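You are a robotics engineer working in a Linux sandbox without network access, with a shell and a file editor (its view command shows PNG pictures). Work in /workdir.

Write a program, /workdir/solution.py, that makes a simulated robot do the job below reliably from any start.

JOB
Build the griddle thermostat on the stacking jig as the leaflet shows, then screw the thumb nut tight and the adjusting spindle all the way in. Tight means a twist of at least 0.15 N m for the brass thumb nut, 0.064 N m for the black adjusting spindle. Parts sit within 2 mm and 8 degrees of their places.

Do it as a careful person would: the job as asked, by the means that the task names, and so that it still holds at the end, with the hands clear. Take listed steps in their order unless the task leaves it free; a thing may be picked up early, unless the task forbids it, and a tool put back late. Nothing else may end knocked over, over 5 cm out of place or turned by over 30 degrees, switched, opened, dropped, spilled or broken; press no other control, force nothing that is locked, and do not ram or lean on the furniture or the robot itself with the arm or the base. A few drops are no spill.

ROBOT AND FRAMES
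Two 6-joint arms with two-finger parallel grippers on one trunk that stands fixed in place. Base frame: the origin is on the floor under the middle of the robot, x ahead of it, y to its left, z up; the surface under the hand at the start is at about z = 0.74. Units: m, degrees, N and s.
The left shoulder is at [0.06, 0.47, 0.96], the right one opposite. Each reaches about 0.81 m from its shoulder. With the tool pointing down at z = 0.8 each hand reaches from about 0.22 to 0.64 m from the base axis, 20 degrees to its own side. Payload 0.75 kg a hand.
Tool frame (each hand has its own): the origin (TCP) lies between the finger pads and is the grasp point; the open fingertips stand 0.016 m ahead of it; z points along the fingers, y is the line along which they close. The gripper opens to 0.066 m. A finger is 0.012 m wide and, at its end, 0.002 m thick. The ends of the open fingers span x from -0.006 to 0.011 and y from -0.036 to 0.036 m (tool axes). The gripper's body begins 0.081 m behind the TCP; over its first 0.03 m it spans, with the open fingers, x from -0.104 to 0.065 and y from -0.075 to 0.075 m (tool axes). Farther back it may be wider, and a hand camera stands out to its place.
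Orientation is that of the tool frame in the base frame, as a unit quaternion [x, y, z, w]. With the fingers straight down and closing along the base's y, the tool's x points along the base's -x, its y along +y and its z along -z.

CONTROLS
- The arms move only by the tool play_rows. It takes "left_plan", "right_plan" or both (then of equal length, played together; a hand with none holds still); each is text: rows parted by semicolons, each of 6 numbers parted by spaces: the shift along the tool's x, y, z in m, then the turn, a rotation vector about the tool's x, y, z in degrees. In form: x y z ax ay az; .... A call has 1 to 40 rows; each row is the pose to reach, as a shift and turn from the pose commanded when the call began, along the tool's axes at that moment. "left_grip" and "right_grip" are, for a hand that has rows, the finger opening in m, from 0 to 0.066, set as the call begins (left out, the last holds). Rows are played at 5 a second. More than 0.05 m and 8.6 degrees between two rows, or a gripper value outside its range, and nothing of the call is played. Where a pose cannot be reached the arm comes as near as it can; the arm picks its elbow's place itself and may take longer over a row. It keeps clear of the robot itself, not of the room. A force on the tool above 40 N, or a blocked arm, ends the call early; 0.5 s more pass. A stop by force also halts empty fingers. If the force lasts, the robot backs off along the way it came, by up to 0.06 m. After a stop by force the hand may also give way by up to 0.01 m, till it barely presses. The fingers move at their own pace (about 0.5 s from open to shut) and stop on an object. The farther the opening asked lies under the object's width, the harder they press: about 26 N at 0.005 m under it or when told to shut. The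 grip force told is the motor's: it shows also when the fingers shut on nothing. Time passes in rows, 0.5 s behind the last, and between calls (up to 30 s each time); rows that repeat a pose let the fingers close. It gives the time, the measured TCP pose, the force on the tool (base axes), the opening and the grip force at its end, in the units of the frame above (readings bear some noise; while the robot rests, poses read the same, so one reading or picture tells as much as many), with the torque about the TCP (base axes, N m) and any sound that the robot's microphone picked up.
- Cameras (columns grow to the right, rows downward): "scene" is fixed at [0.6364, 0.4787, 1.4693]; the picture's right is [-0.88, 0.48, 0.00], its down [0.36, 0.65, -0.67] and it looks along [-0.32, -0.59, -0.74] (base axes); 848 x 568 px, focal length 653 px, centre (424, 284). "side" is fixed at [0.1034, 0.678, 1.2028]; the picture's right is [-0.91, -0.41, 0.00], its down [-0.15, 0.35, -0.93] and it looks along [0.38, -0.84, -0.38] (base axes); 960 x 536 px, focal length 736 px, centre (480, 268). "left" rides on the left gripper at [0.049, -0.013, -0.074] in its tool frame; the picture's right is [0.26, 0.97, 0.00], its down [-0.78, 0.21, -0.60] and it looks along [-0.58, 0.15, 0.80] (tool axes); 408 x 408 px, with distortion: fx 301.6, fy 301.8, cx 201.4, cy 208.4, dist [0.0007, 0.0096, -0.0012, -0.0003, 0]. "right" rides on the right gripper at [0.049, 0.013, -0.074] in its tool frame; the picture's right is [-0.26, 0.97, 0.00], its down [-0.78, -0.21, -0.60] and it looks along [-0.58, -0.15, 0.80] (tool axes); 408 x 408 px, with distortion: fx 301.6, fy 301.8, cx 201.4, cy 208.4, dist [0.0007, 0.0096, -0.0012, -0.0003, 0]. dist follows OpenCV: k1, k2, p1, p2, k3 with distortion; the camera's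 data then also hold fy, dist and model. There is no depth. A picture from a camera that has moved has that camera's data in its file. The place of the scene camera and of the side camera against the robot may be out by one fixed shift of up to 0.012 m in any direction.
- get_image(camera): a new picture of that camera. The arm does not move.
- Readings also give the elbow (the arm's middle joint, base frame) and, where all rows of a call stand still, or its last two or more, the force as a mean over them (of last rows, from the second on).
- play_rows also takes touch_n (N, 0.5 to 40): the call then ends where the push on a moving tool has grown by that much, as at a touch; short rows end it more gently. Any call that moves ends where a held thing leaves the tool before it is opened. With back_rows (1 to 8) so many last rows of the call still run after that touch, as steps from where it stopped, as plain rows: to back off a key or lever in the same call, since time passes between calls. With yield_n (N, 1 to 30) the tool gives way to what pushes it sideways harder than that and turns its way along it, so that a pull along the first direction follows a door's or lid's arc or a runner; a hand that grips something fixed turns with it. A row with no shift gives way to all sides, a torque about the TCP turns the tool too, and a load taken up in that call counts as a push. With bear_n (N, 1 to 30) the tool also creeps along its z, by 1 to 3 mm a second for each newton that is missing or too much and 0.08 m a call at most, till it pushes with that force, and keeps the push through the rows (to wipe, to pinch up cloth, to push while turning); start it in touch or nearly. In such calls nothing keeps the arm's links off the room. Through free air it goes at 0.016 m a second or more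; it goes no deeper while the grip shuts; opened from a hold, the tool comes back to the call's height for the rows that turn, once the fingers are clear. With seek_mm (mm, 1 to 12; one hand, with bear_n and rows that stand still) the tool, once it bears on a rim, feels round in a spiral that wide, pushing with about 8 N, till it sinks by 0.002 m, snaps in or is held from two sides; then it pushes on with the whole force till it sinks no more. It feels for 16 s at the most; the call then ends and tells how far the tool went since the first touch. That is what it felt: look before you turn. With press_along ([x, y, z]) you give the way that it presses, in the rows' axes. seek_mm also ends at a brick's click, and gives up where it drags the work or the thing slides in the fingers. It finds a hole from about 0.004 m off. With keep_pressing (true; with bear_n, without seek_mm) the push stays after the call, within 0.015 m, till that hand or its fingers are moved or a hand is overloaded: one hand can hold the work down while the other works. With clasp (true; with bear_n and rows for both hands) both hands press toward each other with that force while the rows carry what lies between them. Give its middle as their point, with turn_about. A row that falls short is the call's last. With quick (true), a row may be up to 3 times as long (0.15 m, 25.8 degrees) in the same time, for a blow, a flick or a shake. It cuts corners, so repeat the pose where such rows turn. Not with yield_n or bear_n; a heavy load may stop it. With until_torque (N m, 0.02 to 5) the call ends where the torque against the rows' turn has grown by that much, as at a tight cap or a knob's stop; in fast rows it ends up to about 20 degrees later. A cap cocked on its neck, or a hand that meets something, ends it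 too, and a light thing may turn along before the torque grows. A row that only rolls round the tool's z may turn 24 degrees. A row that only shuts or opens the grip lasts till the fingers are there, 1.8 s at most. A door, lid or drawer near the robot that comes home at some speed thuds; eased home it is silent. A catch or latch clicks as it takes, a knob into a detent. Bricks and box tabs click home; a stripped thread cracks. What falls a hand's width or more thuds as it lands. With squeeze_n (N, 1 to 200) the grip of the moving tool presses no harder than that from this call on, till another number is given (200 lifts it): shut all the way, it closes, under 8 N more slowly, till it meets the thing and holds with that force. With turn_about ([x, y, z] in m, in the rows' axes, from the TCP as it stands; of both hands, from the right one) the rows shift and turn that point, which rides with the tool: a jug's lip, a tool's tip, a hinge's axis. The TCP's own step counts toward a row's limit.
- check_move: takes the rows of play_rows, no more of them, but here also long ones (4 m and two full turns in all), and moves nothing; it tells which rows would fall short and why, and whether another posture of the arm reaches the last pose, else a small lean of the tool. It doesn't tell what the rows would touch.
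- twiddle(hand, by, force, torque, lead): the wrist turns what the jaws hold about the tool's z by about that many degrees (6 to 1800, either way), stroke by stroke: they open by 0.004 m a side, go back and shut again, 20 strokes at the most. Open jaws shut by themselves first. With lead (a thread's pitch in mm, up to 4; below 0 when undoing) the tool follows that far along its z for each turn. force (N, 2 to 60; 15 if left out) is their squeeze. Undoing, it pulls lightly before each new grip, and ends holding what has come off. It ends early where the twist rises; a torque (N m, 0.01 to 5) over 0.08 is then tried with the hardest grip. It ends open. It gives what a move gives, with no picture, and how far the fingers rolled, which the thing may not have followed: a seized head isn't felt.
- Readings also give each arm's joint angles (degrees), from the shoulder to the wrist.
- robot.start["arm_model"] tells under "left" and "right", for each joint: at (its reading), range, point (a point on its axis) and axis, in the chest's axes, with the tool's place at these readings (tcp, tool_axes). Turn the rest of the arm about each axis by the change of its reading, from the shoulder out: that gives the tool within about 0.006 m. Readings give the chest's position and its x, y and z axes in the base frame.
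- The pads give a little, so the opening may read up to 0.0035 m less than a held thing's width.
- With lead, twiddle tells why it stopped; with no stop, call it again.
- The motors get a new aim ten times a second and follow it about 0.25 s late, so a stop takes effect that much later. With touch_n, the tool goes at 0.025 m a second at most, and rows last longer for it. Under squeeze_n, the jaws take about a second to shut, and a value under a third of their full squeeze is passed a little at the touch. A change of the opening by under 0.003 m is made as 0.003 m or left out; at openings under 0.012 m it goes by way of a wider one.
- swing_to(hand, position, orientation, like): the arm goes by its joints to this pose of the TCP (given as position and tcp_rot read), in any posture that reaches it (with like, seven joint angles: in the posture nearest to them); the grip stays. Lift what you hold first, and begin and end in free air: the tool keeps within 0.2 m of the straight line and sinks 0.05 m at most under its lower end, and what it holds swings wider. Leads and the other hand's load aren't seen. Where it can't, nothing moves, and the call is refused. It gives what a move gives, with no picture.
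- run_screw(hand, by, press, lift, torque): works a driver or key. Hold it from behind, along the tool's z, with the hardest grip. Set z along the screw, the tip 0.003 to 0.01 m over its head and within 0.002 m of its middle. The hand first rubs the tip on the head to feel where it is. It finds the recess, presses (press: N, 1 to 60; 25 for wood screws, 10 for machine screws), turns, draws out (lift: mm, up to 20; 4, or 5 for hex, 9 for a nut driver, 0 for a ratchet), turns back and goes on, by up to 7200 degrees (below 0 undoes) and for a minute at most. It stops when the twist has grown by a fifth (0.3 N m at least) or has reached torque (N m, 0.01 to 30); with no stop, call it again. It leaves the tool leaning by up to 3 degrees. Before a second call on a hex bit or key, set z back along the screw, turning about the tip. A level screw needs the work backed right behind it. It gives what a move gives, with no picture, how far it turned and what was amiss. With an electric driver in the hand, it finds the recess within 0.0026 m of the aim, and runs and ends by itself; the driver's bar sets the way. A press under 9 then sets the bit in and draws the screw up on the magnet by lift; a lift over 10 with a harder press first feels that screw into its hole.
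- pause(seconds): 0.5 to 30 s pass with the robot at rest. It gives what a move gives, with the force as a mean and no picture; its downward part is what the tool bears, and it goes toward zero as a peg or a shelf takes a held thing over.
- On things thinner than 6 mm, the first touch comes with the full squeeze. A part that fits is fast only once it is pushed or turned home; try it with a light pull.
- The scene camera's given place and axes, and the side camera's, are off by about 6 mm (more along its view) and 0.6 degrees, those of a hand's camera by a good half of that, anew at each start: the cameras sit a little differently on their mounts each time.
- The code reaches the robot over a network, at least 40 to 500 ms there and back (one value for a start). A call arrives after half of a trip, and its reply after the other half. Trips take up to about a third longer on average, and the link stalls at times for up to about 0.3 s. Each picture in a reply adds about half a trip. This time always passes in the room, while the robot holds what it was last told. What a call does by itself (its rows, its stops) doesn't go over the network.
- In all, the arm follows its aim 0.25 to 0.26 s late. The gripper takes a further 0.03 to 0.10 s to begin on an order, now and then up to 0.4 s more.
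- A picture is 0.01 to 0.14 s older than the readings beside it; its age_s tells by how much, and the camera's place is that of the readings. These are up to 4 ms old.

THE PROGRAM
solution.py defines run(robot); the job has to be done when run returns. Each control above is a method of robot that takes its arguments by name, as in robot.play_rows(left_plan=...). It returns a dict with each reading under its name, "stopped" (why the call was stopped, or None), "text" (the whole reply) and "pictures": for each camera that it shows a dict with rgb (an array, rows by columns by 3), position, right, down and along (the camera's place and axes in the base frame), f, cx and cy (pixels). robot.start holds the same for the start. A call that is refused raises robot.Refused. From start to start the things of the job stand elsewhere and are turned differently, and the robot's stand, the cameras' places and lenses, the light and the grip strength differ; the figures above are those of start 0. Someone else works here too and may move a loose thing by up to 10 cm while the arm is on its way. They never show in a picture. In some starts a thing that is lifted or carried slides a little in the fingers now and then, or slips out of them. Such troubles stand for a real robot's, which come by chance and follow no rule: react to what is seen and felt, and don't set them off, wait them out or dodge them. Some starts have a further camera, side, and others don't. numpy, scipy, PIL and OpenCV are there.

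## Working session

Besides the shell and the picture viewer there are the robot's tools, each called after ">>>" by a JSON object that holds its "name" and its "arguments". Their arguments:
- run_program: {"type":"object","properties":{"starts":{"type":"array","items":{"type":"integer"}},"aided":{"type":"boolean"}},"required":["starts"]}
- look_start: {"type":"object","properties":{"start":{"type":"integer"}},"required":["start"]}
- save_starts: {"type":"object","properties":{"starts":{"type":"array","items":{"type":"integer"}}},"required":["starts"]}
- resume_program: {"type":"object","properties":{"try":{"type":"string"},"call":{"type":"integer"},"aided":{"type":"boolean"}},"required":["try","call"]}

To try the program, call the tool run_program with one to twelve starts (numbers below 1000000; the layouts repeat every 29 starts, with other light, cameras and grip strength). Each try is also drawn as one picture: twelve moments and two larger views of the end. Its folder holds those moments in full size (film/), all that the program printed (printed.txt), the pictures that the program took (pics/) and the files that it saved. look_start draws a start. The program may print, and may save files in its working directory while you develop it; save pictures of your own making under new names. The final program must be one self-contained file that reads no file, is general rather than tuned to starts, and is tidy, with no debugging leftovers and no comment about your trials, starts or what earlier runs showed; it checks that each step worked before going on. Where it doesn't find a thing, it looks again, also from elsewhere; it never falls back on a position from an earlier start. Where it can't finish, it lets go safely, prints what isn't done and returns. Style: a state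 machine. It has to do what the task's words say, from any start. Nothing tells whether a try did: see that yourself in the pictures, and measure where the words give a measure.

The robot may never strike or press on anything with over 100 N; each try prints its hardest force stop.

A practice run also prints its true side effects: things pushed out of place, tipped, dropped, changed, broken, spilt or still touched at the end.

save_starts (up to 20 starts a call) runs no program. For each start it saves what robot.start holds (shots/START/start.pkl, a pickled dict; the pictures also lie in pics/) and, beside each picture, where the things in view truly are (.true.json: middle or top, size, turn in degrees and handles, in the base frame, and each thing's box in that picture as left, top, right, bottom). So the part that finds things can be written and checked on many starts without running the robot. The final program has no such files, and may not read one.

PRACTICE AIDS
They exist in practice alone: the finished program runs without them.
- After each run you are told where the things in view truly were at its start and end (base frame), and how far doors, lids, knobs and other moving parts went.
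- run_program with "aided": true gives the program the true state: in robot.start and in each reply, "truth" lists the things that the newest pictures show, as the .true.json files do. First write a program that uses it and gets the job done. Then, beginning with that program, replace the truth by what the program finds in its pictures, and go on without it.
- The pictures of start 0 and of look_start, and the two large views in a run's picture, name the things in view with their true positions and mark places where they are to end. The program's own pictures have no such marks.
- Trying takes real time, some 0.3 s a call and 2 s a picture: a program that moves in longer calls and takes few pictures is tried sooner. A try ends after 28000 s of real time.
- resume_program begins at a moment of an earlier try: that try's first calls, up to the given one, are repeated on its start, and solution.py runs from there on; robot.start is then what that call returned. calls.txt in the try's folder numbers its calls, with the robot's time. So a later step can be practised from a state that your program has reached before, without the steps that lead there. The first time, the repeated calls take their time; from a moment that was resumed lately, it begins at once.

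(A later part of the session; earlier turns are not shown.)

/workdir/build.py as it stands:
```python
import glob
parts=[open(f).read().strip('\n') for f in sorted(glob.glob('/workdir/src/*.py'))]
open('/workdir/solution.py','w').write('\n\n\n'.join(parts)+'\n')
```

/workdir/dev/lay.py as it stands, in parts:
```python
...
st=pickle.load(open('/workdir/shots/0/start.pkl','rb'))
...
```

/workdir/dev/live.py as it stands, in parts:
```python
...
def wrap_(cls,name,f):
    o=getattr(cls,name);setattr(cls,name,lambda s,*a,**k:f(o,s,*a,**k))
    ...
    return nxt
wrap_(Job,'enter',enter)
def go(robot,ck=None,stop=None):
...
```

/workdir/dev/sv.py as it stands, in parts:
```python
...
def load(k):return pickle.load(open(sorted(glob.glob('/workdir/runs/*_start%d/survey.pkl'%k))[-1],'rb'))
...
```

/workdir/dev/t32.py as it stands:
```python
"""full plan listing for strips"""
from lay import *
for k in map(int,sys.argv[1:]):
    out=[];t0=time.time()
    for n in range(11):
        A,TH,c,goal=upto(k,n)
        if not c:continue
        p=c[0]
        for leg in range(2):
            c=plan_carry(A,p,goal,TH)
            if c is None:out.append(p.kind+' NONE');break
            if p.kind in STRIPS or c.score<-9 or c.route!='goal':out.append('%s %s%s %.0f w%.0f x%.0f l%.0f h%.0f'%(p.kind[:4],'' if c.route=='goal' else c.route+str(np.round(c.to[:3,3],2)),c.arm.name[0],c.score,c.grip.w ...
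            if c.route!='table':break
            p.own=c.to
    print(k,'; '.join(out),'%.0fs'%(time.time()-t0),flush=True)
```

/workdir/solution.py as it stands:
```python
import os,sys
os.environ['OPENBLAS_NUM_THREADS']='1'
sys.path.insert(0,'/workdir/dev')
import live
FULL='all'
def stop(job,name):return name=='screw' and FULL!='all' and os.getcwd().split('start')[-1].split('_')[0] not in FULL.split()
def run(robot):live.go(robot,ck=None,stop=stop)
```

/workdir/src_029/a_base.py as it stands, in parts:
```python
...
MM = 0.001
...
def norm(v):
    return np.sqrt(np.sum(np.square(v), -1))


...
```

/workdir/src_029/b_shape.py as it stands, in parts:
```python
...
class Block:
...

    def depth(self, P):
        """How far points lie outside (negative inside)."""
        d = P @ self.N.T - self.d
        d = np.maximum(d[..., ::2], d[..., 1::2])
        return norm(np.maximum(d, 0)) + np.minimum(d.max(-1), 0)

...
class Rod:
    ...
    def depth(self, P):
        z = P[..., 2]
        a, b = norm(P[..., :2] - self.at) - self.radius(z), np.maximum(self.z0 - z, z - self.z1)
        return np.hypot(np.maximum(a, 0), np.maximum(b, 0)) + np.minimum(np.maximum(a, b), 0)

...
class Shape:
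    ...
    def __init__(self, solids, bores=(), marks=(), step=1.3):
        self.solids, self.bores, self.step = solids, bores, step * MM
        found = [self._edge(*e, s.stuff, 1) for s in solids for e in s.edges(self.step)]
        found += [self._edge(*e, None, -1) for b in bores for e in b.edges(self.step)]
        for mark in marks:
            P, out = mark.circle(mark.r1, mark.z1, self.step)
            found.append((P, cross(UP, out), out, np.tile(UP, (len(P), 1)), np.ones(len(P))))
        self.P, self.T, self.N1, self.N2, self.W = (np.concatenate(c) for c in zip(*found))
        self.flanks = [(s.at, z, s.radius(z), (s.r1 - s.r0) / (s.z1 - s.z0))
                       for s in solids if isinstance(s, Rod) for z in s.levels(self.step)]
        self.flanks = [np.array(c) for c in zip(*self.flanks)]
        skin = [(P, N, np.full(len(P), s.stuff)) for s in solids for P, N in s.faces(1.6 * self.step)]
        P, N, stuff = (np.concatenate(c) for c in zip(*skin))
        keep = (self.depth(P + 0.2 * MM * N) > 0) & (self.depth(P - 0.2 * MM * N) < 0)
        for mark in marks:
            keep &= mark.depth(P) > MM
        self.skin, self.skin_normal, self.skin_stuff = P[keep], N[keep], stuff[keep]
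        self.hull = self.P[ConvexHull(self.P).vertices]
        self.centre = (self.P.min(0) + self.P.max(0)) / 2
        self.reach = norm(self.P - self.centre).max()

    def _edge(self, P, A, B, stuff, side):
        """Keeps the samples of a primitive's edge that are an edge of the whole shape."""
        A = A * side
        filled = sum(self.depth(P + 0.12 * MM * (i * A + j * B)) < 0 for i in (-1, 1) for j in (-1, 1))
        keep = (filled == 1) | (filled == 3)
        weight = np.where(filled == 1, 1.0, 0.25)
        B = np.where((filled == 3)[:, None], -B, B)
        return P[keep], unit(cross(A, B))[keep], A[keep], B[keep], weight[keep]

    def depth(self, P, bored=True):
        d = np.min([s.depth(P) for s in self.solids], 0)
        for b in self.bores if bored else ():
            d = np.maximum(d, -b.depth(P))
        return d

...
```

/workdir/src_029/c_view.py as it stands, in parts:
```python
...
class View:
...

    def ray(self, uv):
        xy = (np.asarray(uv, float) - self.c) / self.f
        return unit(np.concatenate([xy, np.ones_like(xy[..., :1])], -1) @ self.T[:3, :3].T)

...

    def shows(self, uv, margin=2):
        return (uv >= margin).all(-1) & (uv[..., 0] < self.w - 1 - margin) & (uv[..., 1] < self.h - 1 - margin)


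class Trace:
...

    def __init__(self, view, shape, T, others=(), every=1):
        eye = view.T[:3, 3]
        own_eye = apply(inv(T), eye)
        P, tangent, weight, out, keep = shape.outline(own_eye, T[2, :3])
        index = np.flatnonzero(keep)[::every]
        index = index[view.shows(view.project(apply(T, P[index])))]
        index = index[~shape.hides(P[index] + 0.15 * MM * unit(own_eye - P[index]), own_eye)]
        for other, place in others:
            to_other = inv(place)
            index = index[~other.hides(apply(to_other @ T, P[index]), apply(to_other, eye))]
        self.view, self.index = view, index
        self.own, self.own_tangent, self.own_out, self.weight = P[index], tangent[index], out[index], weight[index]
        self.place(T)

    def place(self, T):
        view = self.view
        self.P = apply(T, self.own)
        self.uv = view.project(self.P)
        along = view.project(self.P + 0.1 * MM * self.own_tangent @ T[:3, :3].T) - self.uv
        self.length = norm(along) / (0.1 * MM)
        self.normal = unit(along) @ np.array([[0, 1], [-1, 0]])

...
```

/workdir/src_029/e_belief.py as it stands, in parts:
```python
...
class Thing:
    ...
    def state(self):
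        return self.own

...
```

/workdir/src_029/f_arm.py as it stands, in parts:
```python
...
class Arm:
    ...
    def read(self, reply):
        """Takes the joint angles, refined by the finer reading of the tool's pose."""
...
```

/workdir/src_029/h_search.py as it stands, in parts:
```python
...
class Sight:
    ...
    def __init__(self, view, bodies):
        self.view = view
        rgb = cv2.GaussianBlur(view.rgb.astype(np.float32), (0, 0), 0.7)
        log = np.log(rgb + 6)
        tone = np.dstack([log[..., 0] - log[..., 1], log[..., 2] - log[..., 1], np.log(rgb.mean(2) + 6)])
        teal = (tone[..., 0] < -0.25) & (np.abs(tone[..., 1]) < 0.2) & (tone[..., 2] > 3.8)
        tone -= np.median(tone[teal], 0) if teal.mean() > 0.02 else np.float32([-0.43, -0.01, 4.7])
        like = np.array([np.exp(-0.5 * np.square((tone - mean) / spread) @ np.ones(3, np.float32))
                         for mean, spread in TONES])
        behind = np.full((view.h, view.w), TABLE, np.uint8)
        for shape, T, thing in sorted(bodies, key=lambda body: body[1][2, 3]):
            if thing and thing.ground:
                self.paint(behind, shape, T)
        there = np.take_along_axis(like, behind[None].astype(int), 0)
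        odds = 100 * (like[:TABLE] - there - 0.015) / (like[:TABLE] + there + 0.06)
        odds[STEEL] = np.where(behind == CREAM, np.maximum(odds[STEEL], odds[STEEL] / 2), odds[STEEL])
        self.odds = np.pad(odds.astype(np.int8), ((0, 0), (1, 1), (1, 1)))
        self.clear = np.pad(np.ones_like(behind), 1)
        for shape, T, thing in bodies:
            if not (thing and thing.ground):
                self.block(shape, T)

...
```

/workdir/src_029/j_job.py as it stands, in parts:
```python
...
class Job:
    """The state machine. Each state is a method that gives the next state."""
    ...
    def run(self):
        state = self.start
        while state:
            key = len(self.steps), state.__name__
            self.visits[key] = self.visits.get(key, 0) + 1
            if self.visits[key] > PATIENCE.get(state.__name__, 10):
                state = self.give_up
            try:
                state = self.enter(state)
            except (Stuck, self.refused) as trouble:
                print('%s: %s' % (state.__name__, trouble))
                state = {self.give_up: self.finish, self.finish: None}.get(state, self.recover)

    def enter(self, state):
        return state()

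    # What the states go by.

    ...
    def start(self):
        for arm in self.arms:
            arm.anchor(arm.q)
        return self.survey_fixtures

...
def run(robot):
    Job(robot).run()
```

```bash
cd /workdir && python3 - <<'E'
import re
def sub(f,a,b,n=1):
    s=open(f).read(); assert s.count(a)==n,(f,a,s.count(a)); open(f,'w').write(s.replace(a,b))
B='src/b_shape.py';C='src/c_view.py';J='src/j_job.py';A='src/a_base.py'
sub(B,"self._edge(*e, s.stuff, 1)","self._edge(*e, 1)")
sub(B,"self._edge(*e, None, -1)","self._edge(*e, -1)")
sub(B,"def _edge(self, P, A, B, stuff, side)","def _edge(self, P, A, B, side)")
sub(B,"def depth(self, P, bored=True):","def depth(self, P):")
sub(B,"for b in self.bores if bored else ():","for b in self.bores:")
s=open(C).read()
i=s.index("    def ray(self, uv):");j=s.index("    def shows(self")
open(C,'w').write(s[:i]+s[j:])
sub(C,"others=(), every=1)","others=())")
sub(C,"np.flatnonzero(keep)[::every]","np.flatnonzero(keep)")
sub(C,"self.view, self.index = view, index","self.view = view")
sub(C,"        self.length = norm(along) / (0.1 * MM)\n","")
sub(J,"state = self.enter(state)","state = state()")
sub(J,"except (Stuck, self.refused) as trouble:","except (Stuck, self.refused, np.linalg.LinAlgError) as trouble:")
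sub(J,"    def enter(self, state):\n        return state()\n\n","")
s=open(A).read()
open(A,'w').write('''"""Builds the griddle thermostat on its jig, then screws the thumb nut tight and the spindle all the way in.

The hand cameras find the jig, the holders and the parts by fitting solid models to their pictures. The same fit
learns how far the arms' readings are off. A state machine, Job, then takes the parts in the leaflet's order: it plans
a grip, picks the part, turns it over or grips it anew if need be, feels it onto the stack, and looks whether it sits.
"""
'''+s)
E
cat src/h_search.py
```

```text
# ---------------------------------------------------------------- finding things in pictures

# For each stuff, set against the table's own: log red/green, log blue/green, log brightness; then their spreads.
TONES = np.array([[[0.36, 0.0, 0.25], [0.1, 0.035, 0.5]], [[0.56, -0.7, 0], [0.14, 0.24, 0.5]],
                  [[0.88, -0.44, 0], [0.15, 0.13, 0.45]], [[0.42, -0.035, 0.65], [0.06, 0.035, 0.35]],
                  [[0.7, -0.18, -0.2], [0.12, 0.07, 0.45]], [[0.37, 0.01, -0.8], [0.1, 0.045, 0.4]],
                  [[0.455, -0.1, 0.4], [0.06, 0.035, 0.6]], [[0.36, 0.06, 0.05], [0.08, 0.04, 0.45]],
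                  [[0, -0.005, -0.2], [0.08, 0.05, 0.8]]], np.float32)
CELL = 0.004
CELLS = np.stack(np.meshgrid(np.arange(0.19, 0.76, CELL), np.arange(-0.6, 0.6, CELL), TABLE_Z), -1)[:, :, 0]


class Sight:
    """A view, and how far each pixel speaks for each stuff rather than for what is known to be there."""

    def __init__(self, view, bodies):
        self.view = view
        rgb = cv2.GaussianBlur(view.rgb.astype(np.float32), (0, 0), 0.7)
        log = np.log(rgb + 6)
        tone = np.dstack([log[..., 0] - log[..., 1], log[..., 2] - log[..., 1], np.log(rgb.mean(2) + 6)])
        teal = (tone[..., 0] < -0.25) & (np.abs(tone[..., 1]) < 0.2) & (tone[..., 2] > 3.8)
        tone -= np.median(tone[teal], 0) if teal.mean() > 0.02 else np.float32([-0.43, -0.01, 4.7])
        like = np.array([np.exp(-0.5 * np.square((tone - mean) / spread) @ np.ones(3, np.float32))
                         for mean, spread in TONES])
        behind = np.full((view.h, view.w), TABLE, np.uint8)
        for shape, T, thing in sorted(bodies, key=lambda body: body[1][2, 3]):
            if thing and thing.ground:
                self.paint(behind, shape, T)
        there = np.take_along_axis(like, behind[None].astype(int), 0)
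        odds = 100 * (like[:TABLE] - there - 0.015) / (like[:TABLE] + there + 0.06)
        odds[STEEL] = np.where(behind == CREAM, np.maximum(odds[STEEL], odds[STEEL] / 2), odds[STEEL])
        self.odds = np.pad(odds.astype(np.int8), ((0, 0), (1, 1), (1, 1)))
        self.clear = np.pad(np.ones_like(behind), 1)
        for shape, T, thing in bodies:
            if not (thing and thing.ground):
                self.block(shape, T)

    def narrow(self):
        """Discounts patches of one stuff that are wider than any part."""
        width = int(0.045 * self.view.f / (self.view.T[2, 3] - TABLE_Z)) | 1
        for odds in self.odds:
            odds[:] = np.maximum(odds - 1.5 * np.maximum(cv2.blur(odds.astype(np.float32), (width, width)), 0), -100)
        self.odds *= self.clear.view(np.int8)

    def paint(self, image, shape, T, value=None, rim=0, pad=0):
        """Fills in the shape with a value, or else with its stuffs."""
        for solid in shape.solids:
            P = apply(T, solid.rim if shape.step < 0.01 else shape.P)
            P = P[(P - self.view.T[:3, 3]) @ self.view.T[:3, 2] > 0.01]
            if len(P):
                outline = cv2.convexHull(((self.view.project(P) + pad) * 8).astype(np.int32))
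                cv2.fillConvexPoly(image, outline, solid.stuff if value is None else value, shift=3)
                if rim:
                    cv2.polylines(image, [outline], True, value, rim, shift=3)

    def block(self, shape, T):
        """Marks the pixels that a known thing takes."""
        self.paint(self.clear, shape, T, 0, 2 if shape.step < 0.01 else 12, 1)
        self.odds *= self.clear.view(np.int8)

    def pixels(self, P):
        u, v = np.moveaxis(self.view.project(P) + 1.5, -1, 0)
        return np.clip(v, 0, self.view.h + 1).astype(int), np.clip(u, 0, self.view.w + 1).astype(int)


def footprint(things):
    """Marks the table's cells that lie under these things."""
    marks = np.zeros(CELLS.shape[:2], np.uint8)
    for thing in things:
        for solid in thing.shape.solids:
            cells = (apply(thing.T, solid.rim) - CELLS[0, 0])[:, :2] / CELL
            cv2.fillConvexPoly(marks, cv2.convexHull((cells * 8).astype(np.int32)), 1, shift=3)
    return marks


def smoothed(marks, width):
    return cv2.blur(marks.astype(np.float32), (int(width / CELL) | 1,) * 2)


def unexplained(sights, things):
    """How much each cell asks for a closer look: most where something small and unknown lies, less if unseen."""
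    raised = footprint([t for t in things if t.kind in FIXTURES])
    P = CELLS + UP * (0.003 + 0.012 * raised[..., None])
    bare, seen = np.zeros((2,) + raised.shape, bool)
    for sight in sights:
        at = sight.pixels(P)
        bare |= sight.odds.max(0)[at] < -35
        seen |= sight.clear[at] > 0
    taken = smoothed(footprint([t for t in things if t.kind not in FIXTURES]), 0.012) > 0
    odd, unseen = seen & ~bare & ~taken, ~seen & ~taken
    small = smoothed(odd, 0.012) * np.maximum(1 - 4 * smoothed(odd, 0.12), 0) * (1 - 0.5 * raised)
    return np.maximum(small, 0.3 * smoothed(unseen, 0.03))


class Ground:
    """The height of the table and of what is fixed on it."""

    def __init__(self, fixtures):
        self.z = np.full((1200, 600), TABLE_Z, np.float32)
        tops = [apply(t.T, solid.rim) for t in fixtures for solid in t.shape.solids]
        for P in sorted(tops, key=lambda P: P[:, 2].max()):
            outline = cv2.convexHull(((P - CELLS[0, 0])[:, :2] / MM * 8).astype(np.int32))
            cv2.fillConvexPoly(self.z, outline, float(P[:, 2].max()), shift=3)
        self.z = cv2.erode(self.z, np.ones((4, 4), np.uint8))

    def under(self, P):
        at = np.clip((P - CELLS[0, 0])[..., :2] / MM + 1, 0, (599, 1199)).astype(int)
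        return self.z[at[..., 1], at[..., 0]]

    def gaps(self, shape, poses):
        """How far the shape floats over the ground at each pose."""
        P = spread_over(poses, shape.P[::3])
        return (P[..., 2] - self.under(P)).min(1)


class Find:
    """A pose at which a thing may be, and how well the pictures' colours and edges bear it out."""

    def __init__(self, search, T, edges, sigma):
        self.kind, self.T, self.sigma = search.kind, T, sigma
        total, self.weight = np.ravel(search.weigh(T[None]))
        self.colour = total / (self.weight + 10)
        adrift = max(abs(search.ground.gaps(search.shape, T[None])[0]) - 1.5 * MM, 0)
        hidden = max(0.7 - max(search.shares(T)), 0) * (not search.large)
        printed = any(t.shape.depth(apply(inv(t.T) @ T, search.shape.P)).min() < -5 * MM
                      for t in search.things if t.kind == 'leaflet' and not search.large)
        self.edges = edges - min(40 * adrift, 0.2) - hidden - printed
        overturned = self.kind not in TWO_ENDED and T[2, 2] < (-0.5 if self.kind in ROUND else 0.5)
        unusual = int(sigma is search.ASKEW) + int(overturned)
        self.worth = self.edges + 0.5 * min(self.colour, 0.3) + 0.25 * self.colour - 0.03 * unusual


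class Search:
    """Looks for one kind of thing in some sights: by colour all over the table, then by its edges."""

    AT_REST, ASKEW = spread_of((3, 3, 0.15), (0.2, 0.2, 7)), spread_of((3, 3, 2), (16, 16, 7))

    def __init__(self, kind, sights, things, random):
        self.kind, self.shape, self.sights, self.things, self.random = kind, SHAPES[kind], sights, things, random
        self.fixtures = [t for t in things if t.ground]
        self.large, self.ground = kind not in GRIPS, Ground(self.fixtures)
        pick = random.permutation(len(self.shape.skin))[:240]
        self.P, self.N, self.stuff = self.shape.skin[pick], self.shape.skin_normal[pick], self.shape.skin_stuff[pick]
        self.sign = np.ones(len(pick))
        if kind in FIXTURES:
            around = self.shape.solids[0].corner[..., 1, :].reshape(-1, 3)[[0, 1, 3, 2, 0]]
            around = around + 0.012 * np.sign(around - around[:4].mean(0))
            around = np.concatenate([np.linspace(a, b, 20) for a, b in zip(around, around[1:])])
            self.P[::3], self.N[::3], self.sign[::3] = random.permutation(around), UP, -1

    def weigh(self, poses, count=240):
        """For each pose: the sum of what the pixels say for it, and the weight of those pixels."""
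        P, middle = spread_over(poses, self.P[:count]), spread_over(poses, [self.shape.centre])[:, 0]
        total, weight = np.zeros(len(poses)), np.zeros(len(poses))
        for sight in self.sights:
            view = sight.view
            eye = view.T[:3, 3] - middle
            near = np.flatnonzero(view.shows(view.project(middle), -view.f * self.shape.reach / norm(eye).min()))
            if len(near):
                facing = np.maximum((unit(eye[near])[:, None] @ poses[near, :3, :3])[:, 0] @ self.N[:count].T, 0)
                at = sight.pixels(P[near])
                total[near] += (facing * sight.odds[(self.stuff[:count],) + at]) @ self.sign[:count] / 100
                weight[near] += (facing * sight.clear[at]).sum(1)
        return total, weight

    def rate(self, poses, count=240):
        total, weight = np.concatenate([self.weigh(poses[k:k + 4000], count) for k in range(0, len(poses), 4000)], 1)
        return total / np.sqrt((weight + 0.1 * count) * 0.25 * count)

    def shares(self, T):
        """How much of the thing each sight could show."""
        return [sight.clear[sight.pixels(apply(T, self.P))].mean() for sight in self.sights]

    def seeds(self, stuff, height):
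        """Points at which the sights agree that this stuff shows, taken from many places."""
        allowed = smoothed(footprint([t for t in self.things if t.kind == 'leaflet']), 0.02) == 0
        if self.large:
            allowed[1::2], allowed[:, 1::2] = False, False
        raised = cv2.dilate(self.ground.under(CELLS), np.ones((5, 5))) - TABLE_Z
        highest = np.where(raised > MM, raised + 0.009, MM)
        points = np.concatenate([CELLS[allowed & (lift < highest)] + UP * (height - TABLE_Z + lift)
                                 for lift in np.arange(0, 0.05, 0.008)])
        votes = sum(s.odds[(stuff,) + s.pixels(points)].astype(int) for s in self.sights)
        points = points[np.argsort(-votes)[:np.count_nonzero(votes > 20)]]
        tile = (points[:, :2] // (0.064 if self.large else 0.024)) @ (1, 100)
        rank = np.zeros(len(points))
        for k in np.unique(tile):
            rank[tile == k] = np.arange(np.count_nonzero(tile == k))
        return points[np.argsort(rank + 0.02 * np.arange(len(points)))[:1500 if self.large else 300]]

    def rough(self, rest, stuff):
        """The best poses on a grid, all resting alike, that stand clear of each other."""
        skin = self.shape.skin[self.shape.skin_stuff == stuff]
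        anchor = skin[norm(skin - (skin.mean(0) + rest[2, :3] * self.shape.reach * 0.2)).argmin()]
        grid = self.seeds(stuff, apply(rest, anchor)[2])
        if not len(grid):
            return []
        upright = self.kind in ROUND and abs(rest[2, 2]) > 0.95
        yaws = np.arange(0, 1 if upright else 360, 18 if self.kind in ROUND else 10) * DEG
        poses = np.array([pose(R=rot_z(a) @ rest[:3, :3]) @ pose(-anchor) for a in yaws])[None].repeat(len(grid), 0)
        poses[..., :3, 3] += grid[:, None]
        poses = poses.reshape(-1, 4, 4)
        score = self.rate(poses, 60)
        ends = spread_over(poses, self.shape.centre + np.outer((-0.5, 0.5), (self.shape.reach, 0, 0)))
        found = []
        while len(found) < 5 and score.max() > 0.03:
            best = score.argmax()
            found.append(poses[best])
            score[norm((ends - ends[best])[..., :2]).max(1) < self.shape.reach * 0.7] = 0
        return found

    def closer(self, T, sigma, axes=None):
        """Improves a pose by colour, with ever narrower random trials: on the ground, or along the given axes."""
        spread = sigma * (1 + self.large * np.array([1.5, 1.5, 0, 0, 0, 0]))
        frame = both(np.eye(3) if axes is None else axes)
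        for _ in range(6 if sigma is self.AT_REST else 8):
            own = self.random.normal(size=(100, 6)) * spread
            own[0] = 0
            d, centre = own @ frame.T, apply(T, self.shape.centre)
            poses = np.tile(T, (100, 1, 1))
            poses[:, :3, :3] = Rotation.from_rotvec(d[:, 3:]).as_matrix() @ T[:3, :3]
            poses[:, :3, 3] = centre + d[:, :3] - poses[:, :3, :3] @ self.shape.centre
            if axes is None:
                poses[:, 2, 3] -= self.ground.gaps(self.shape, poses)
            best = np.argsort(-self.rate(poses))[:14]
            T = nudged_about(T, centre, d[best].mean(0))
            spread = 0.6 * own[best].std(0) + 0.35 * spread
        return poses[best[0]]

    def fit(self, T, sigma, axes=np.eye(3)):
        """Fits a pose to the pictures' edges, and gives the match (0 to 1)."""
        centre = apply(T, self.shape.centre)
        ranked = sorted((norm(s.view.T[:3, 3] - centre) / share, k)
                        for k, (s, share) in enumerate(zip(self.sights, self.shares(T))) if share > 0.3)
        sights = [self.sights[k] for _, k in ranked[:4]]
        others = [(t.shape, t.T) for t in self.fixtures if norm(t.T[:3, 3] - centre) < t.shape.reach + 0.06]
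        prior = both(axes) @ np.diag(sigma ** -2.0) @ both(axes).T
        d, match, weight = np.zeros(6), 0.0, 0.0
        for spreads in ((7, 5.5, 4),) * self.large + ((3, 2.2, 1.6), (1.3, 1, 0.9, 0.9)):
            traces = [Trace(s.view, self.shape, nudged_about(T, centre, d), others) for s in sights]
            for sight, trace in zip(sights, traces):
                trace.weight = trace.weight * sight.clear[sight.pixels(trace.P)]
            for spread in spreads:
                H, g, match, weight = prior, -prior @ d, 0.0, 0.0
                for trace in (t for t in traces if t.weight.sum() > 5):
                    trace.place(nudged_about(T, centre, d))
                    offset, trust = trace.measure(spread)
                    J = trace.jacobian(centre + d[:3])
                    weighted = J.T * (trust * 0.2 / spread ** 2)
                    H, g = H + weighted @ J, g + weighted @ offset
                    match, weight = match + trace.match @ trace.weight, weight + trace.weight.sum()
                d = d + np.linalg.solve(H, g)
        return nudged_about(T, centre, d), match / (weight + 10)

    def refine(self, T):
        return [Find(self, *self.fit(self.closer(T, sigma), sigma), sigma)
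                for sigma in ((self.AT_REST,) if self.large else (self.AT_REST, self.ASKEW))]

    def mistakes(self):
        """The turns about its middle after which the thing looks much the same."""
        if self.kind in TWO_ENDED + ('leaflet',):
            return []
        turns = [rot_x(np.pi)] if self.kind in ROUND else [rot_z(np.pi)]
        if self.kind in STRIPS:
            turns += [rot_x(a * DEG) for a in (180, 35, -35)]
        return [turned_about(pose(), self.shape.centre, R) for R in turns]

    def finds(self, hints=()):
        """The likely places of this kind of thing, the best first."""
        found = [f for T in hints for f in self.refine(T)]
        for stuff in np.flatnonzero(np.bincount(self.stuff) > 0.15 * len(self.stuff)):
            starts = [T for rest in RESTS[self.kind] for T in self.rough(rest, stuff)]
            rates = self.rate(np.array(starts)) if starts else np.zeros(0)
            for k in np.argsort(-rates)[:4 if self.large else 6]:
                if rates[k] > 0.3 * rates.max():
                    found += self.refine(starts[k])
        best = max(found, key=lambda f: f.worth, default=None)
        for turn in self.mistakes() if best else ():
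            found += self.refine(best.T @ turn)
        return sorted(found, key=lambda f: -f.worth)


class LeafletSearch(Search):
    """Looks for the leaflet, which stands behind the work and faces the robot, by its lower rim."""

    def __init__(self, kind, sights, things, random):
        super().__init__(kind, sights, [], random)
        foot, top = self.shape.solids[0].corner[1, 0]
        across, up = random.uniform(-1, 1, 240) * foot[0], random.uniform(0, 0.15, 240)
        up[0::4], up[1::4] = 0.02, 0
        across[2::4] = np.sign(across[2::4]) * (foot[0] + 0.016)
        across[3::4] = np.sign(across[3::4]) * (foot[0] - 0.016)
        self.P = foot + (top - foot) * up[:, None]
        self.P[:, 0], self.P[1::4, 1] = across, foot[1] - 0.008
        self.sign[1::4], self.sign[2::4] = -1, -1
        self.N[:] = unit(UP - [0, 1, 0])

    def rough(self, rest, stuff):
        places = itertools.product(np.arange(0.6, 1, 0.012), np.arange(-0.3, 0.31, 0.03), np.arange(-114, -65, 4))
        poses = np.array([pose([x, y, 0], rot_z(yaw * DEG)) @ rest for x, y, yaw in places])
        return [poses[self.rate(poses, 64).argmax()]]
```

```bash
cd /workdir && cat src/i_bench.py; tail -22 src/g_plan.py
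```

```text
# ---------------------------------------------------------------- keeping track of the bench

PLATFORM = (SHAPES['platform'], pose(), None)
FINGERTIPS = np.array([[x, y, 16] for x in (-2, 9) for y in (-36, 0, 36)]) * MM
# Points of the table to look at, for the left arm, each with the camera's slant and roll.
SURVEY = ((0.54, 0.02, 22, 20), (0.34, 0.02, 10, 320), (0.3, 0.2, 0, 270), (0.38, 0.38, 0, 200),
          (0.56, 0.2, 15, 220), (0.46, 0.08, 35, 180))


class Shot:
    """A hand camera's picture with the readings that go with it."""

    def __init__(self, arm):
        self.arm, self.view, self.reply, self.jigs = arm, arm.view(), arm.reply, None


class Bench:
    """Both arms, the things on the table, and the looking that keeps their poses known."""

    def __init__(self, robot):
        self.arms = [Arm(robot, name) for name in ('left', 'right')]
        self.belief = Belief(self.arms)
        self.things = self.belief.things
        self.random = np.random.default_rng(1)
        self.parked = set()

    def other(self, arm):
        return self.arms[arm is self.arms[0]]

    def known(self, kind):
        return [t for t in self.things if t.kind == kind]

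    # Getting about.

    def extent(self, arm):
        return np.concatenate([FINGERTIPS, HOUSING] + [apply(t.own, t.shape.hull) for t in self.things if t.holder is arm])

    def ceiling(self):
        """The height over which nothing on the table is in the way, but for the leaflet."""
        return 0.012 + max([apply(t.T, t.shape.hull)[:, 2].max() for t in self.things
                            if not t.holder and t.kind != 'leaflet'] + [0.8])

    def headroom(self, arm, tools):
        P = spread_over(tools, self.extent(arm))
        room = np.minimum(P[..., 2] - self.ceiling(), np.maximum(P[..., 0] - PLATFORM_X, P[..., 2] - PLATFORM_Z) - 0.015)
        for leaflet in self.known('leaflet'):
            room = np.minimum(room, leaflet.shape.depth(apply(inv(leaflet.T), P)) - 0.02)
        return room.min(-1)

    def over(self, arm, T):
        """The pose straight above T at which the hand and its load are clear of the things on the table."""
        return shifted(T, UP * max(self.ceiling() + 0.004 - apply(T, self.extent(arm))[:, 2].min(), 0))

    def rise(self, arm):
        T = self.over(arm, arm.tool)
        height = T[2, 3] - arm.tool[2, 3]
        if height > 0.008 and arm.ease(T) > 0:
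            arm.glide(T)
        elif height > 0.008:
            arm.follow(np.linspace(arm.q, arm.q + np.array([0, -2.2, 0.3, 0, 0, 0]) * height, 8)[1:])

    def swing(self, arm, T, grip=None):
        """Takes the hand from free air to free air by the joints, in as high a bow as is needed."""
        self.rise(arm)
        self.parked.discard(arm)
        q = arm.joints_for(T)
        if not arm.ease(T) > 0:
            raise Stuck('out of reach')
        n = int(max(np.abs(q - arm.q) / (np.array([3, 3, 4, 7, 6, 7.5]) * DEG))) + 4
        share = np.linspace(0, 1, n + 1)[1:, None]
        along = 0.5 * share + 0.25 * (1 - np.cos(np.pi * share))
        paths = [arm.q + (q - arm.q) * along + np.sin(np.pi * share) * np.array([0, -lift, fold, 0, 0, 0]) * DEG
                 for lift, fold in ((0, 0), (3, 0), (7, 0), (12, 0), (14, 14), (24, 24), (24, 0))]
        enough = min(self.headroom(arm, np.array([arm.tool, T])).min(), 0) - 2 * MM
        rooms = [min(self.headroom(arm, np.array([arm.tool_at(q) for q in path])).min(), enough) for path in paths]
        if arm.q[4] > 0:
            arm.follow(paths[np.argmax(rooms)], grip)
        else:
            arm.jaws(grip)
        arm.anchor(q)

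    def hold_aside(self, arm):
        """Takes the hand up and a little way off, where the arm is most at ease."""
        self.rise(arm)
        tools = np.array([shifted(arm.tool, 0.09 * rot_z(a * DEG)[:, 0]) for a in range(0, 360, 30)])
        self.swing(arm, tools[np.where(self.headroom(arm, tools) > -0.01, arm.ease(tools), -90).argmax()])

    def park(self, arm):
        if arm not in self.parked:
            self.swing(arm, pose([0.27, 0.38 * arm.side, 0.99], DOWN), FULL_OPEN)
            self.parked.add(arm)

    def travel(self, arm, T, grip=None):
        self.park(self.other(arm))
        self.swing(arm, T, grip)

    # Looking.

    def look(self, arm):
        return self.belief.observe(arm.view(), arm)

    def shoot(self, target, distance, slant, turn=0, roll=None, arms=None):
        """Takes a shot of a point, as nearly as can be from this distance, slant and turn off the arm's own side."""
        options = np.array(list(itertools.product((0, 0.03, 0.06), (0, 12, 24, 36), (1, 0.5, 0), range(0, 360, 20))))
        best = []
        for arm in arms or self.arms:
            side = np.arctan2(*(arm.shoulder - target)[1::-1])
            tools = np.array([camera_aimed(arm, target, distance + farther, (slant + more) * DEG,
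                                           side + share * turn * arm.side * DEG, spin * DEG)
                              for farther, more, share, spin in options])
            ease, room = arm.ease(tools), self.headroom(arm, tools)
            way = np.abs(wrap((options[:, 3] - roll) * DEG)) * 3 if roll is not None else norm(arm.joints_for(tools) - arm.q)
            score = (np.minimum(ease, 16) - options[:, :2] @ (120, 0.2) + options[:, 2] * abs(turn) * 0.06
                     - np.nan_to_num(way) - 4 * (arm in self.parked))
            score[(ease < 4) | (room < 0)] = -np.inf
            best.append((score.max(), arm, tools[score.argmax()]))
        score, arm, T = max(best, key=lambda b: b[0])
        if score == -np.inf:
            return []
        self.travel(arm, T, FULL_OPEN)
        return [Shot(arm)]

    def sweep(self):
        """Shots of all the table that the arms work on."""
        return [shot for arm in self.arms for x, y, slant, roll in SURVEY
                for shot in self.shoot(np.array([x, y * arm.side, TABLE_Z]), 0.27, slant, 0, roll, [arm])]

    def recalled(self, shots):
        """Goes through shots, each with its arm as it stood then."""
        now = [arm.reply for arm in self.arms]
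        for shot in shots:
            shot.arm.read(shot.reply)
            shot.view.T = shot.arm.camera
            yield shot
        for arm, reply in zip(self.arms, now):
            arm.read(reply)

    def sights(self, shots):
        return [Sight(shot.view, [PLATFORM] + [b[:3] for b in self.belief.bodies() if b[3] in (None, shot.arm)])
                for shot in self.recalled(shots)]

    def calibrate(self, shots, afresh=False):
        if afresh:
            self.belief.soften()
        for shot in self.recalled(shots):
            self.belief.observe(shot.view, shot.arm)

    def gauge_stretch(self):
        """Learns, from a look at the jig with each arm at full stretch, how its readings fail there."""
        middle, seen = apply(self.known('jig')[0].T, SHAPES['jig'].centre), []
        for k, arm in enumerate(self.arms):
            side = np.arctan2(*(arm.shoulder - middle)[1::-1])
            tools = np.array([camera_aimed(arm, middle, 0.22, slant * DEG, side, roll * DEG)
                              for roll in (40, 140, 220, 320) for slant in np.arange(-25, 70, 0.1)])
            miss = np.abs(np.nan_to_num(arm.joints_for(tools)[:, 2]) - 23 * DEG)
            miss += (arm.ease(tools) < 1) + (self.headroom(arm, tools) < 0)
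            if miss.min() < 4 * DEG:
                arm.shift, arm.stretch_doubt = np.zeros(3), spread_of(0.3, 0.01)
                self.travel(arm, tools[miss.argmin()], FULL_OPEN)
                self.look(arm)
                seen.append((k, arm.stretch(arm.q), arm.local[:3]))
        apart = np.subtract(*(arm.base[:3, 3] - arm.shoulder for arm in self.arms))

        def misfit(x):
            shifts = x.reshape(2, 3) * MM
            return np.concatenate([x / 7, (shifts[0] - shifts[1] - apart) / (2.5 * MM)]
                                  + [(fading(shifts[k], *stretch)[0] - faded) / (0.5 * MM) for k, stretch, faded in seen])

        fits = [least_squares(misfit, np.array([a, -a, 0, b, b, 0])) for a in (-7, 0, 7) for b in (-7, 0, 7)]
        for arm, shift in zip(self.arms, min(fits, key=lambda fit: fit.cost).x.reshape(2, 3) * MM):
            arm.shift, arm.stretch_doubt, arm.local = shift, spread_of(0.05, 0.005), np.zeros(6)
            self.belief.reset(arm.at[18:], arm.LOCAL_DOUBT)
            arm.read(arm.reply)

    # Finding things.

    def spot_jig(self, shots):
        """Looks for the jig in each shot by itself. Gives the shots that agree, each with its find, the best first."""
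        for shot in shots:
            if shot.jigs is None:
                finds = Search('jig', self.sights([shot]), [], self.random).finds()
                clear = finds and finds[0].edges > 0.4 and finds[0].colour > 0.45
                shot.jigs = [f for f in finds if f.worth > finds[0].worth - 0.25] if clear else []
                shot.view.forget()

        def support(T):
            near = [(shot, [f for f in shot.jigs if norm(gap(f.T, T) / spread_of(70, 14)) < 1]) for shot in shots]
            return sorted([(shot, finds[0]) for shot, finds in near if finds], key=lambda pair: -pair[1].worth)

        return max([support(shot.jigs[0].T) for shot in shots if shot.jigs], default=[],
                   key=lambda pairs: sum(f.worth for _, f in pairs))

    def find_jig(self, shots):
        """Finds the jig and brings both arms into line with it. Adds to the shots. False if it does not show."""
        agreed = self.spot_jig(shots)
        if not agreed:
            return False
        middle = apply(agreed[0][1].T, SHAPES['jig'].centre)
        for arm in self.arms[::-1]:
            for slant, turn, roll in ((5, 0, 90), (30, 40, 300), (30, -40, 180)):
                shots += self.shoot(middle, 0.22, slant, turn, roll, [arm])
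        agreed = self.spot_jig(shots)
        seen = [inv(shot.view.T) @ find.T for shot, find in agreed]
        jig = self.belief.add(Thing('jig', agreed[0][1].T), spread_of((40, 40, 0.05), (0.03, 0.03, 8)))
        for k, shot in enumerate(self.recalled([shot for shot, _ in agreed])):
            self.belief.align(shot.view, shot.arm, jig, shot.view.T @ seen[k])
        self.calibrate([shot for shot, _ in agreed])
        self.belief.drop(jig)
        return bool(self.find(['jig'], shots, 0.3, [jig.T]))

    def find(self, kinds, shots, least=0.5, hints=()):
        """Looks for things in shots and takes up those that show, the clearest first. Gives the new things."""
        sights, wanted, found = self.sights(shots), list(kinds), []
        for sight in sights if kinds[0] in GRIPS else ():
            sight.narrow()
        searches = {kind: (LeafletSearch if kind == 'leaflet' else Search)(kind, sights, self.things, self.random)
                    for kind in kinds}
        while wanted and sights:
            finds = [f for kind in dict.fromkeys(wanted) for f in searches[kind].finds(hints)
                     if f.edges > least and f.colour > max(0.9 - 1.2 * f.edges, 0.05)]
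            before, spoilt = len(found), set()
            for find in sorted(finds, key=lambda f: -f.worth - 3 * SHAPES[f.kind].reach):
                if find.kind not in wanted or find.kind in spoilt:
                    continue
                if searches[find.kind].weigh(find.T[None])[1][0] < 0.55 * find.weight:
                    spoilt |= {find.kind} - {t.kind for t in found}
                    continue
                wanted.remove(find.kind)
                found.append(self.belief.add(Thing(find.kind, find.T), find.sigma))
                for sight in sights:
                    sight.block(found[-1].shape, find.T)
            if len(found) == before:
                break
        for shot in shots:
            shot.view.forget()
        return found

    def seek(self, kinds, shots, least, rounds):
        """Finds things, taking more shots of what is not yet accounted for while some are missing."""
        wanted, interest = list(kinds), np.exp(-norm(CELLS[..., :2] - (0.42, 0)) ** 2 / 0.4)
        for attempt in range(rounds + 1):
            for thing in self.find(wanted, shots, least - 0.08 * attempt / rounds):
                wanted.remove(thing.kind)
            if not wanted or attempt == rounds:
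                break
            need = unexplained(self.sights(shots), self.things)
            for k in range(3):
                spot = CELLS[np.unravel_index((need * interest).argmax(), need.shape)]
                more = self.shoot(spot, 0.2, 12 * k, 40 - 40 * (attempt % 3))
                self.calibrate(more)
                shots += more
                interest *= 1 - 0.65 * np.exp(-(norm(CELLS - spot) / 0.07) ** 2)

    def find_again(self, part):
        """Takes a part's pose anew from fresh shots of where it was and of the table around. None if it is gone."""
        self.belief.drop(part)
        middle = np.r_[apply(part.T, part.shape.centre)[:2], TABLE_Z + 0.01]
        for distance, views in ((0.18, ((5, 0, None), (30, 45, None))), (0.28, ((5, 0, 60), (15, -45, 200), (15, 45, 300)))):
            shots = [shot for view in views for shot in self.shoot(middle, distance, *view)]
            self.calibrate(shots)
            found = self.find([part.kind], shots, 0.5, [part.T])
            if found:
                self.calibrate(shots)
                return found[0]
        return None

    def presence(self, part, view, arm):
        """Fits a picture, and gives how well its edges and colours bear out that the part is there: 0.4 or more if so."""
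        match, shape = self.belief.observe(view, arm).get(part, 0), part.shape
        eye, P = view.T[:3, 3], apply(part.T, shape.skin + 0.2 * MM * shape.skin_normal)
        shown = np.sum(unit(eye - P) * (shape.skin_normal @ part.T[:3, :3].T), 1) > 0.3
        for other, T, _, _ in self.belief.bodies():
            shown &= ~other.hides(apply(inv(T), P), apply(inv(T), eye))
        sight = Sight(view, [(t.shape, t.T, t) for t in self.things if t.kind in FIXTURES])
        return match + 0.005 * sight.odds[(shape.skin_stuff,) + sight.pixels(P)][shown].sum() / (shown.sum() + 3)

    def watch(self, part):
        """Looks at a part in the hand, where it may have slid or twisted. Gives the match."""
        arm, view = part.holder, part.holder.view()
        self.belief.loosen(part, spread_of((0.4, 0.15, 0.4), (0.5, 1, 0.5)))
        match = self.belief.observe(view, arm).get(part, 0)
        if match < 0.5:
            hand = [b[:3] for b in self.belief.bodies() if b[2] is None and b[3] is arm]
            search = Search(part.kind, [Sight(view, hand)], [], self.random)
            sigma, axes = spread_of((4, 0.5, 4), (3, 12, 3)), arm.tool[:3, :3]
            starts = [search.closer(part.T, sigma * k, axes) for k in (0.5, 1, 1.5)]
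            starts += [turned_about(part.T, apply(arm.tool, TIP), rot_exp(part.T[:3, 2] * twist * DEG))
                       for twist in ((0,) if part.kind in ROUND else range(-12, 13, 2))]
            T, edges = max((search.fit(start, sigma, axes) for start in starts), key=lambda fit: fit[1])
            if edges > match + 0.1:
                self.belief.put(part, inv(arm.tool) @ T, spread_of((1, 0.4, 1), 2), holder=arm)
                match = self.belief.observe(view, arm).get(part, 0)
        return match
                    if len(arc) > 5 and arc[0] < 2 * np.pi:
                        worth = 10 * np.log(len(arc) - 2) + 0.9 * margin - abs(lean) / 20 + (lean < 0)
                        found.append((worth, arm, grip, arc))
        for worth, arm, grip, arc in sorted(found, key=lambda f: -f[0])[:40]:
            room = min(room_score(axis @ pose(R=rot_z(a)) @ grip.T, grip.width + PICK_PLAY, cloud)
                       for a in np.linspace(arc[0], arc[-1], 5)) if worth > self.score else 0
            if worth + room > self.score:
                self.score, self.arm, self.grip, self.opening = worth + room, arm, grip, grip.width + PICK_PLAY
                self.arc = np.linspace(arc[-1], arc[0], len(arc) // 2 + 1)
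        if self.score == -np.inf:
            raise Stuck('no room to turn the %s' % kind)

    def tools(self, origin):
        """The tool's poses along the arc, for the part's origin at this point."""
        return np.array([pose(origin, self.axis[:3, :3] @ rot_z(a)) @ self.grip.T for a in self.arc])


def camera_aimed(arm, target, distance, slant, around, roll):
    """The tool's pose from which its camera shows the target in the clear part of the picture."""
    R = rot_z(around) @ rot_y(slant) @ DOWN @ rot_z(roll) @ rot_x(-12 * DEG)
    eye = target + rot_z(around) @ rot_y(slant) @ UP * distance
    return pose(eye, R) @ inv(arm.mount)
```

```bash
cd /workdir && python3 - <<'E'
s=open('dev/live.py').read()
s=s.replace("wrap_(Job,'enter',enter)","""import inspect,textwrap
Job.enter=lambda s,st:st()
_src=open('/workdir/src/j_job.py').read()
_run=textwrap.dedent(_src[_src.index('    def run(self):'):_src.index('    # What the states go by.')]).replace('state = state()','state = self.enter(state)')
_ns={};exec(_run,vars(lib),_ns);Job.run=_ns['run']
wrap_(Job,'enter',enter)""")
open('dev/live.py','w').write(s)
E
export OPENBLAS_NUM_THREADS=1
cat dev/lib.py | head -30
cd dev && python3 -c "import live; print('ok')" && time python3 t32.py 3 7 8 13 19 23 0 5 2>&1 | cut -c1-200
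```

```text
import sys,pickle,glob,json,os,time
sys.path.insert(0,'/workdir/dev')
from plot import *
for f in sorted(glob.glob('/workdir/src/*.py')):exec(compile(open(f).read(),f,'exec'))
np.set_printoptions(suppress=True,linewidth=200,precision=2)
NAMES={'stud bracket':'bracket','grey bimetal strip':'bimetal','brown ceramic tube':'tube','white ceramic ring':'ring','brass contact spring':'brass','copper contact spring':'copper','steel top bridge':'bridge','brass thumb nut':'nut','black adjusting spindle':'spindle'}
SHIFT={2:(.05,0),24:(.05,0),23:(.1,0),3:(0,-.05),6:(0,-.05),7:(0,-.05),10:(0,-.05),15:(0,-.05),20:(0,-.1),26:(0,-.2)}
U6=np.array([1e3]*3+[57.296]*3)
def truth(start):
    th={}
    for f in glob.glob(f'/workdir/shots/{start%29}/pics/*.true.json'):
        for t in json.load(open(f))['things']:
            if t['name'] in NAMES:th[(t['name'],tuple(t['centre']))]=t
    return list(th.values())
def true_pose(t):
    n=NAMES[t['name']];sh=SHAPES[n];R=rot_z(t['yaw']*DEG);c=(sh.P.min(0)+sh.P.max(0))/2
    if n=='spindle':R=rot_z((t['yaw']-90)*DEG)@rot_y(t['tilt']*DEG)
    if n=='copper':R=R@rot_y(-t['tilt']*DEG)
    return pose(np.array(t['centre'])-R@c,R)
def seed(B,start):
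    off=np.r_[SHIFT.get(start%29,(0,0)),0];Rm=rot_z(-np.pi/2);out={}
    for n,p in(('jig',(0.492,-0.008,0.754)),('rack',(0.472,0.176,0.74)),('tray',(0.492,-0.230,0.74))):
        out[n]=[B.add(Thing(n,pose(p+off,Rm)),spread_of((2,2,.05),(.03,.03,.5)))]
    for t in truth(start):
        n=NAMES[t['name']];T=true_pose(t);flat=t['tilt']==0
        if flat:T[2,3]=t['foot_top_z'][0]
        out.setdefault(n,[]).append(B.add(Thing(n,T),spread_of((1,1,.15),(.2,.2,2)) if flat else spread_of(1.5,3)))
    return out
def draw(view,bodies,scale=2,box=None,gamma=0.8):
    im=cv2.resize((255*(view.rgb/255.)**gamma).astype(np.uint8),None,fx=scale,fy=scale,interpolation=cv2.INTER_CUBIC)
ok
3 bime l -9 w16 x11 l50 h4; ring r -14 w22 x3 l50 h3; bras l -6 w1 x-34 l35 h0; copp r -3 w1 x-25 l14 h0; brid r -3 w15 x44 l8 h0 3s
7 brac r -9 w6 x0 l8 h0; bime l -9 w16 x11 l50 h4; bras l -6 w1 x-34 l35 h0; copp r -1 w16 x14 l8 h2; brid r -5 w15 x44 l14 h0 3s
8 bime l -3 w16 x14 l30 h4; bras l -3 w16 x14 l30 h4; copp r -3 w16 x11 l20 h0; brid r -2 w16 x27 l14 h0 2s
13 bime l -3 w16 x14 l30 h4; bras l -3 w16 x14 l30 h4; copp l -3 w16 x14 l30 h2; brid r -3 w15 x44 l8 h0; spindle NONE 2s
19 bime l -3 w16 x14 l30 h4; bras l -3 w16 x14 l30 h4; copp r -3 w16 x11 l20 h0; brid r -3 w15 x44 l8 h0 2s
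23 bime table[0.53 0.21 0.76]l -2 w16 x27 l30 h0; bime l -10 w20 x3 l55 h4; tube table[0.52 0.08 0.75]l -6 w12 x1 l85 h-0; bras l -11 w1 x-34 l50 h0; copp r -16 w20 x-3 l40 h2; brid r -5 w15 x44 l30 h
0 bime l -3 w16 x14 l30 h4; bras l -3 w16 x14 l30 h4; copp l -4 w1 x-25 l20 h0; brid r -1 w16 x17 l20 h0; spin table[ 0.44 -0.03  0.74]l -3 w25 x-3 l75 h-0 2s
5 brac table[ 0.58 -0.07  0.74]r -2 w6 x0 l40 h-0; bime l -3 w16 x14 l30 h4; bras l -3 w16 x14 l30 h4; copp l -4 w16 x17 l30 h0; brid r -1 w16 x17 l20 h0 2s
real	0m30.901s
user	0m30.772s
sys	0m0.120s
```

```bash
cd /workdir && python3 - <<'E'
import pickle,numpy as np,glob
from scipy.spatial.transform import Rotation as R
M=[];C=[]
for f in sorted(glob.glob('shots/*/start.pkl')):
    s=pickle.load(open(f,'rb'))
    row=[]
    for h in('left','right'):
        Rm=R.from_quat(s[h+'_tcp_rot']).as_matrix();p=np.array(s[h+'_position']);c=s['pictures'][h]
        row+=list((np.array(c['position'])-p)@Rm*1e3)+list(np.array(c['along'])@Rm)+[c['f']]
    M.append(row);C.append(s['chest position'])
M=np.array(M);np.set_printoptions(precision=3,suppress=True,linewidth=150)
print(M.mean(0));print(M.std(0));print(np.ptp(C,axis=0))
E
```

```text
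[ 48.463 -12.78  -73.737  -0.577   0.153   0.802 301.6    48.648  13.029 -73.562  -0.577  -0.153   0.802 301.6  ]
[0.614 0.562 0.412 0.001 0.001 0.001 0.    0.638 0.593 0.157 0.001 0.001 0.    0.   ]
[0.    0.001 0.   ]
```

```bash
cd /workdir && python3 build.py && python3 -c "
import ast,sys
src=open('solution.py').read();t=ast.parse(src)
import solution
names=set(n.id for n in ast.walk(t) if isinstance(n,ast.Name) and isinstance(n.ctx,ast.Load))|set(n.attr for n in ast.walk(t) if isinstance(n,ast.Attribute) and isinstance(n.ctx,ast.Load))
defs=set(n.name for n in ast.walk(t) if isinstance(n,(ast.FunctionDef,ast.ClassDef)))|set(n.id for n in ast.walk(t) if isinstance(n,ast.Name) and isinstance(n.ctx,ast.Store))|set(n.attr for n in ast.walk(t) if isinstance(n,ast.Attribute) and isinstance(n.ctx,ast.Store))
print('unused',sorted(defs-names))
import builtins
args=set(a.arg for a in ast.walk(t) if isinstance(a,ast.arg))
print('undefined',sorted(set(n.id for n in ast.walk(t) if isinstance(n,ast.Name))-defs-args-set(dir(builtins))-set(dir(solution))))
print(len(src.split(chr(10))))
"; grep -n "Threads\|environ" dev/plot.py dev/lib.py; cp -r src src_030; cp solution.py solution_030.py; rm -rf __pycache__; df -h . | tail -1
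```

```text
unused ['_']
undefined ['stop', 'trouble']
2399
/dev/vda        252G  5.6G   76G   7% /
```

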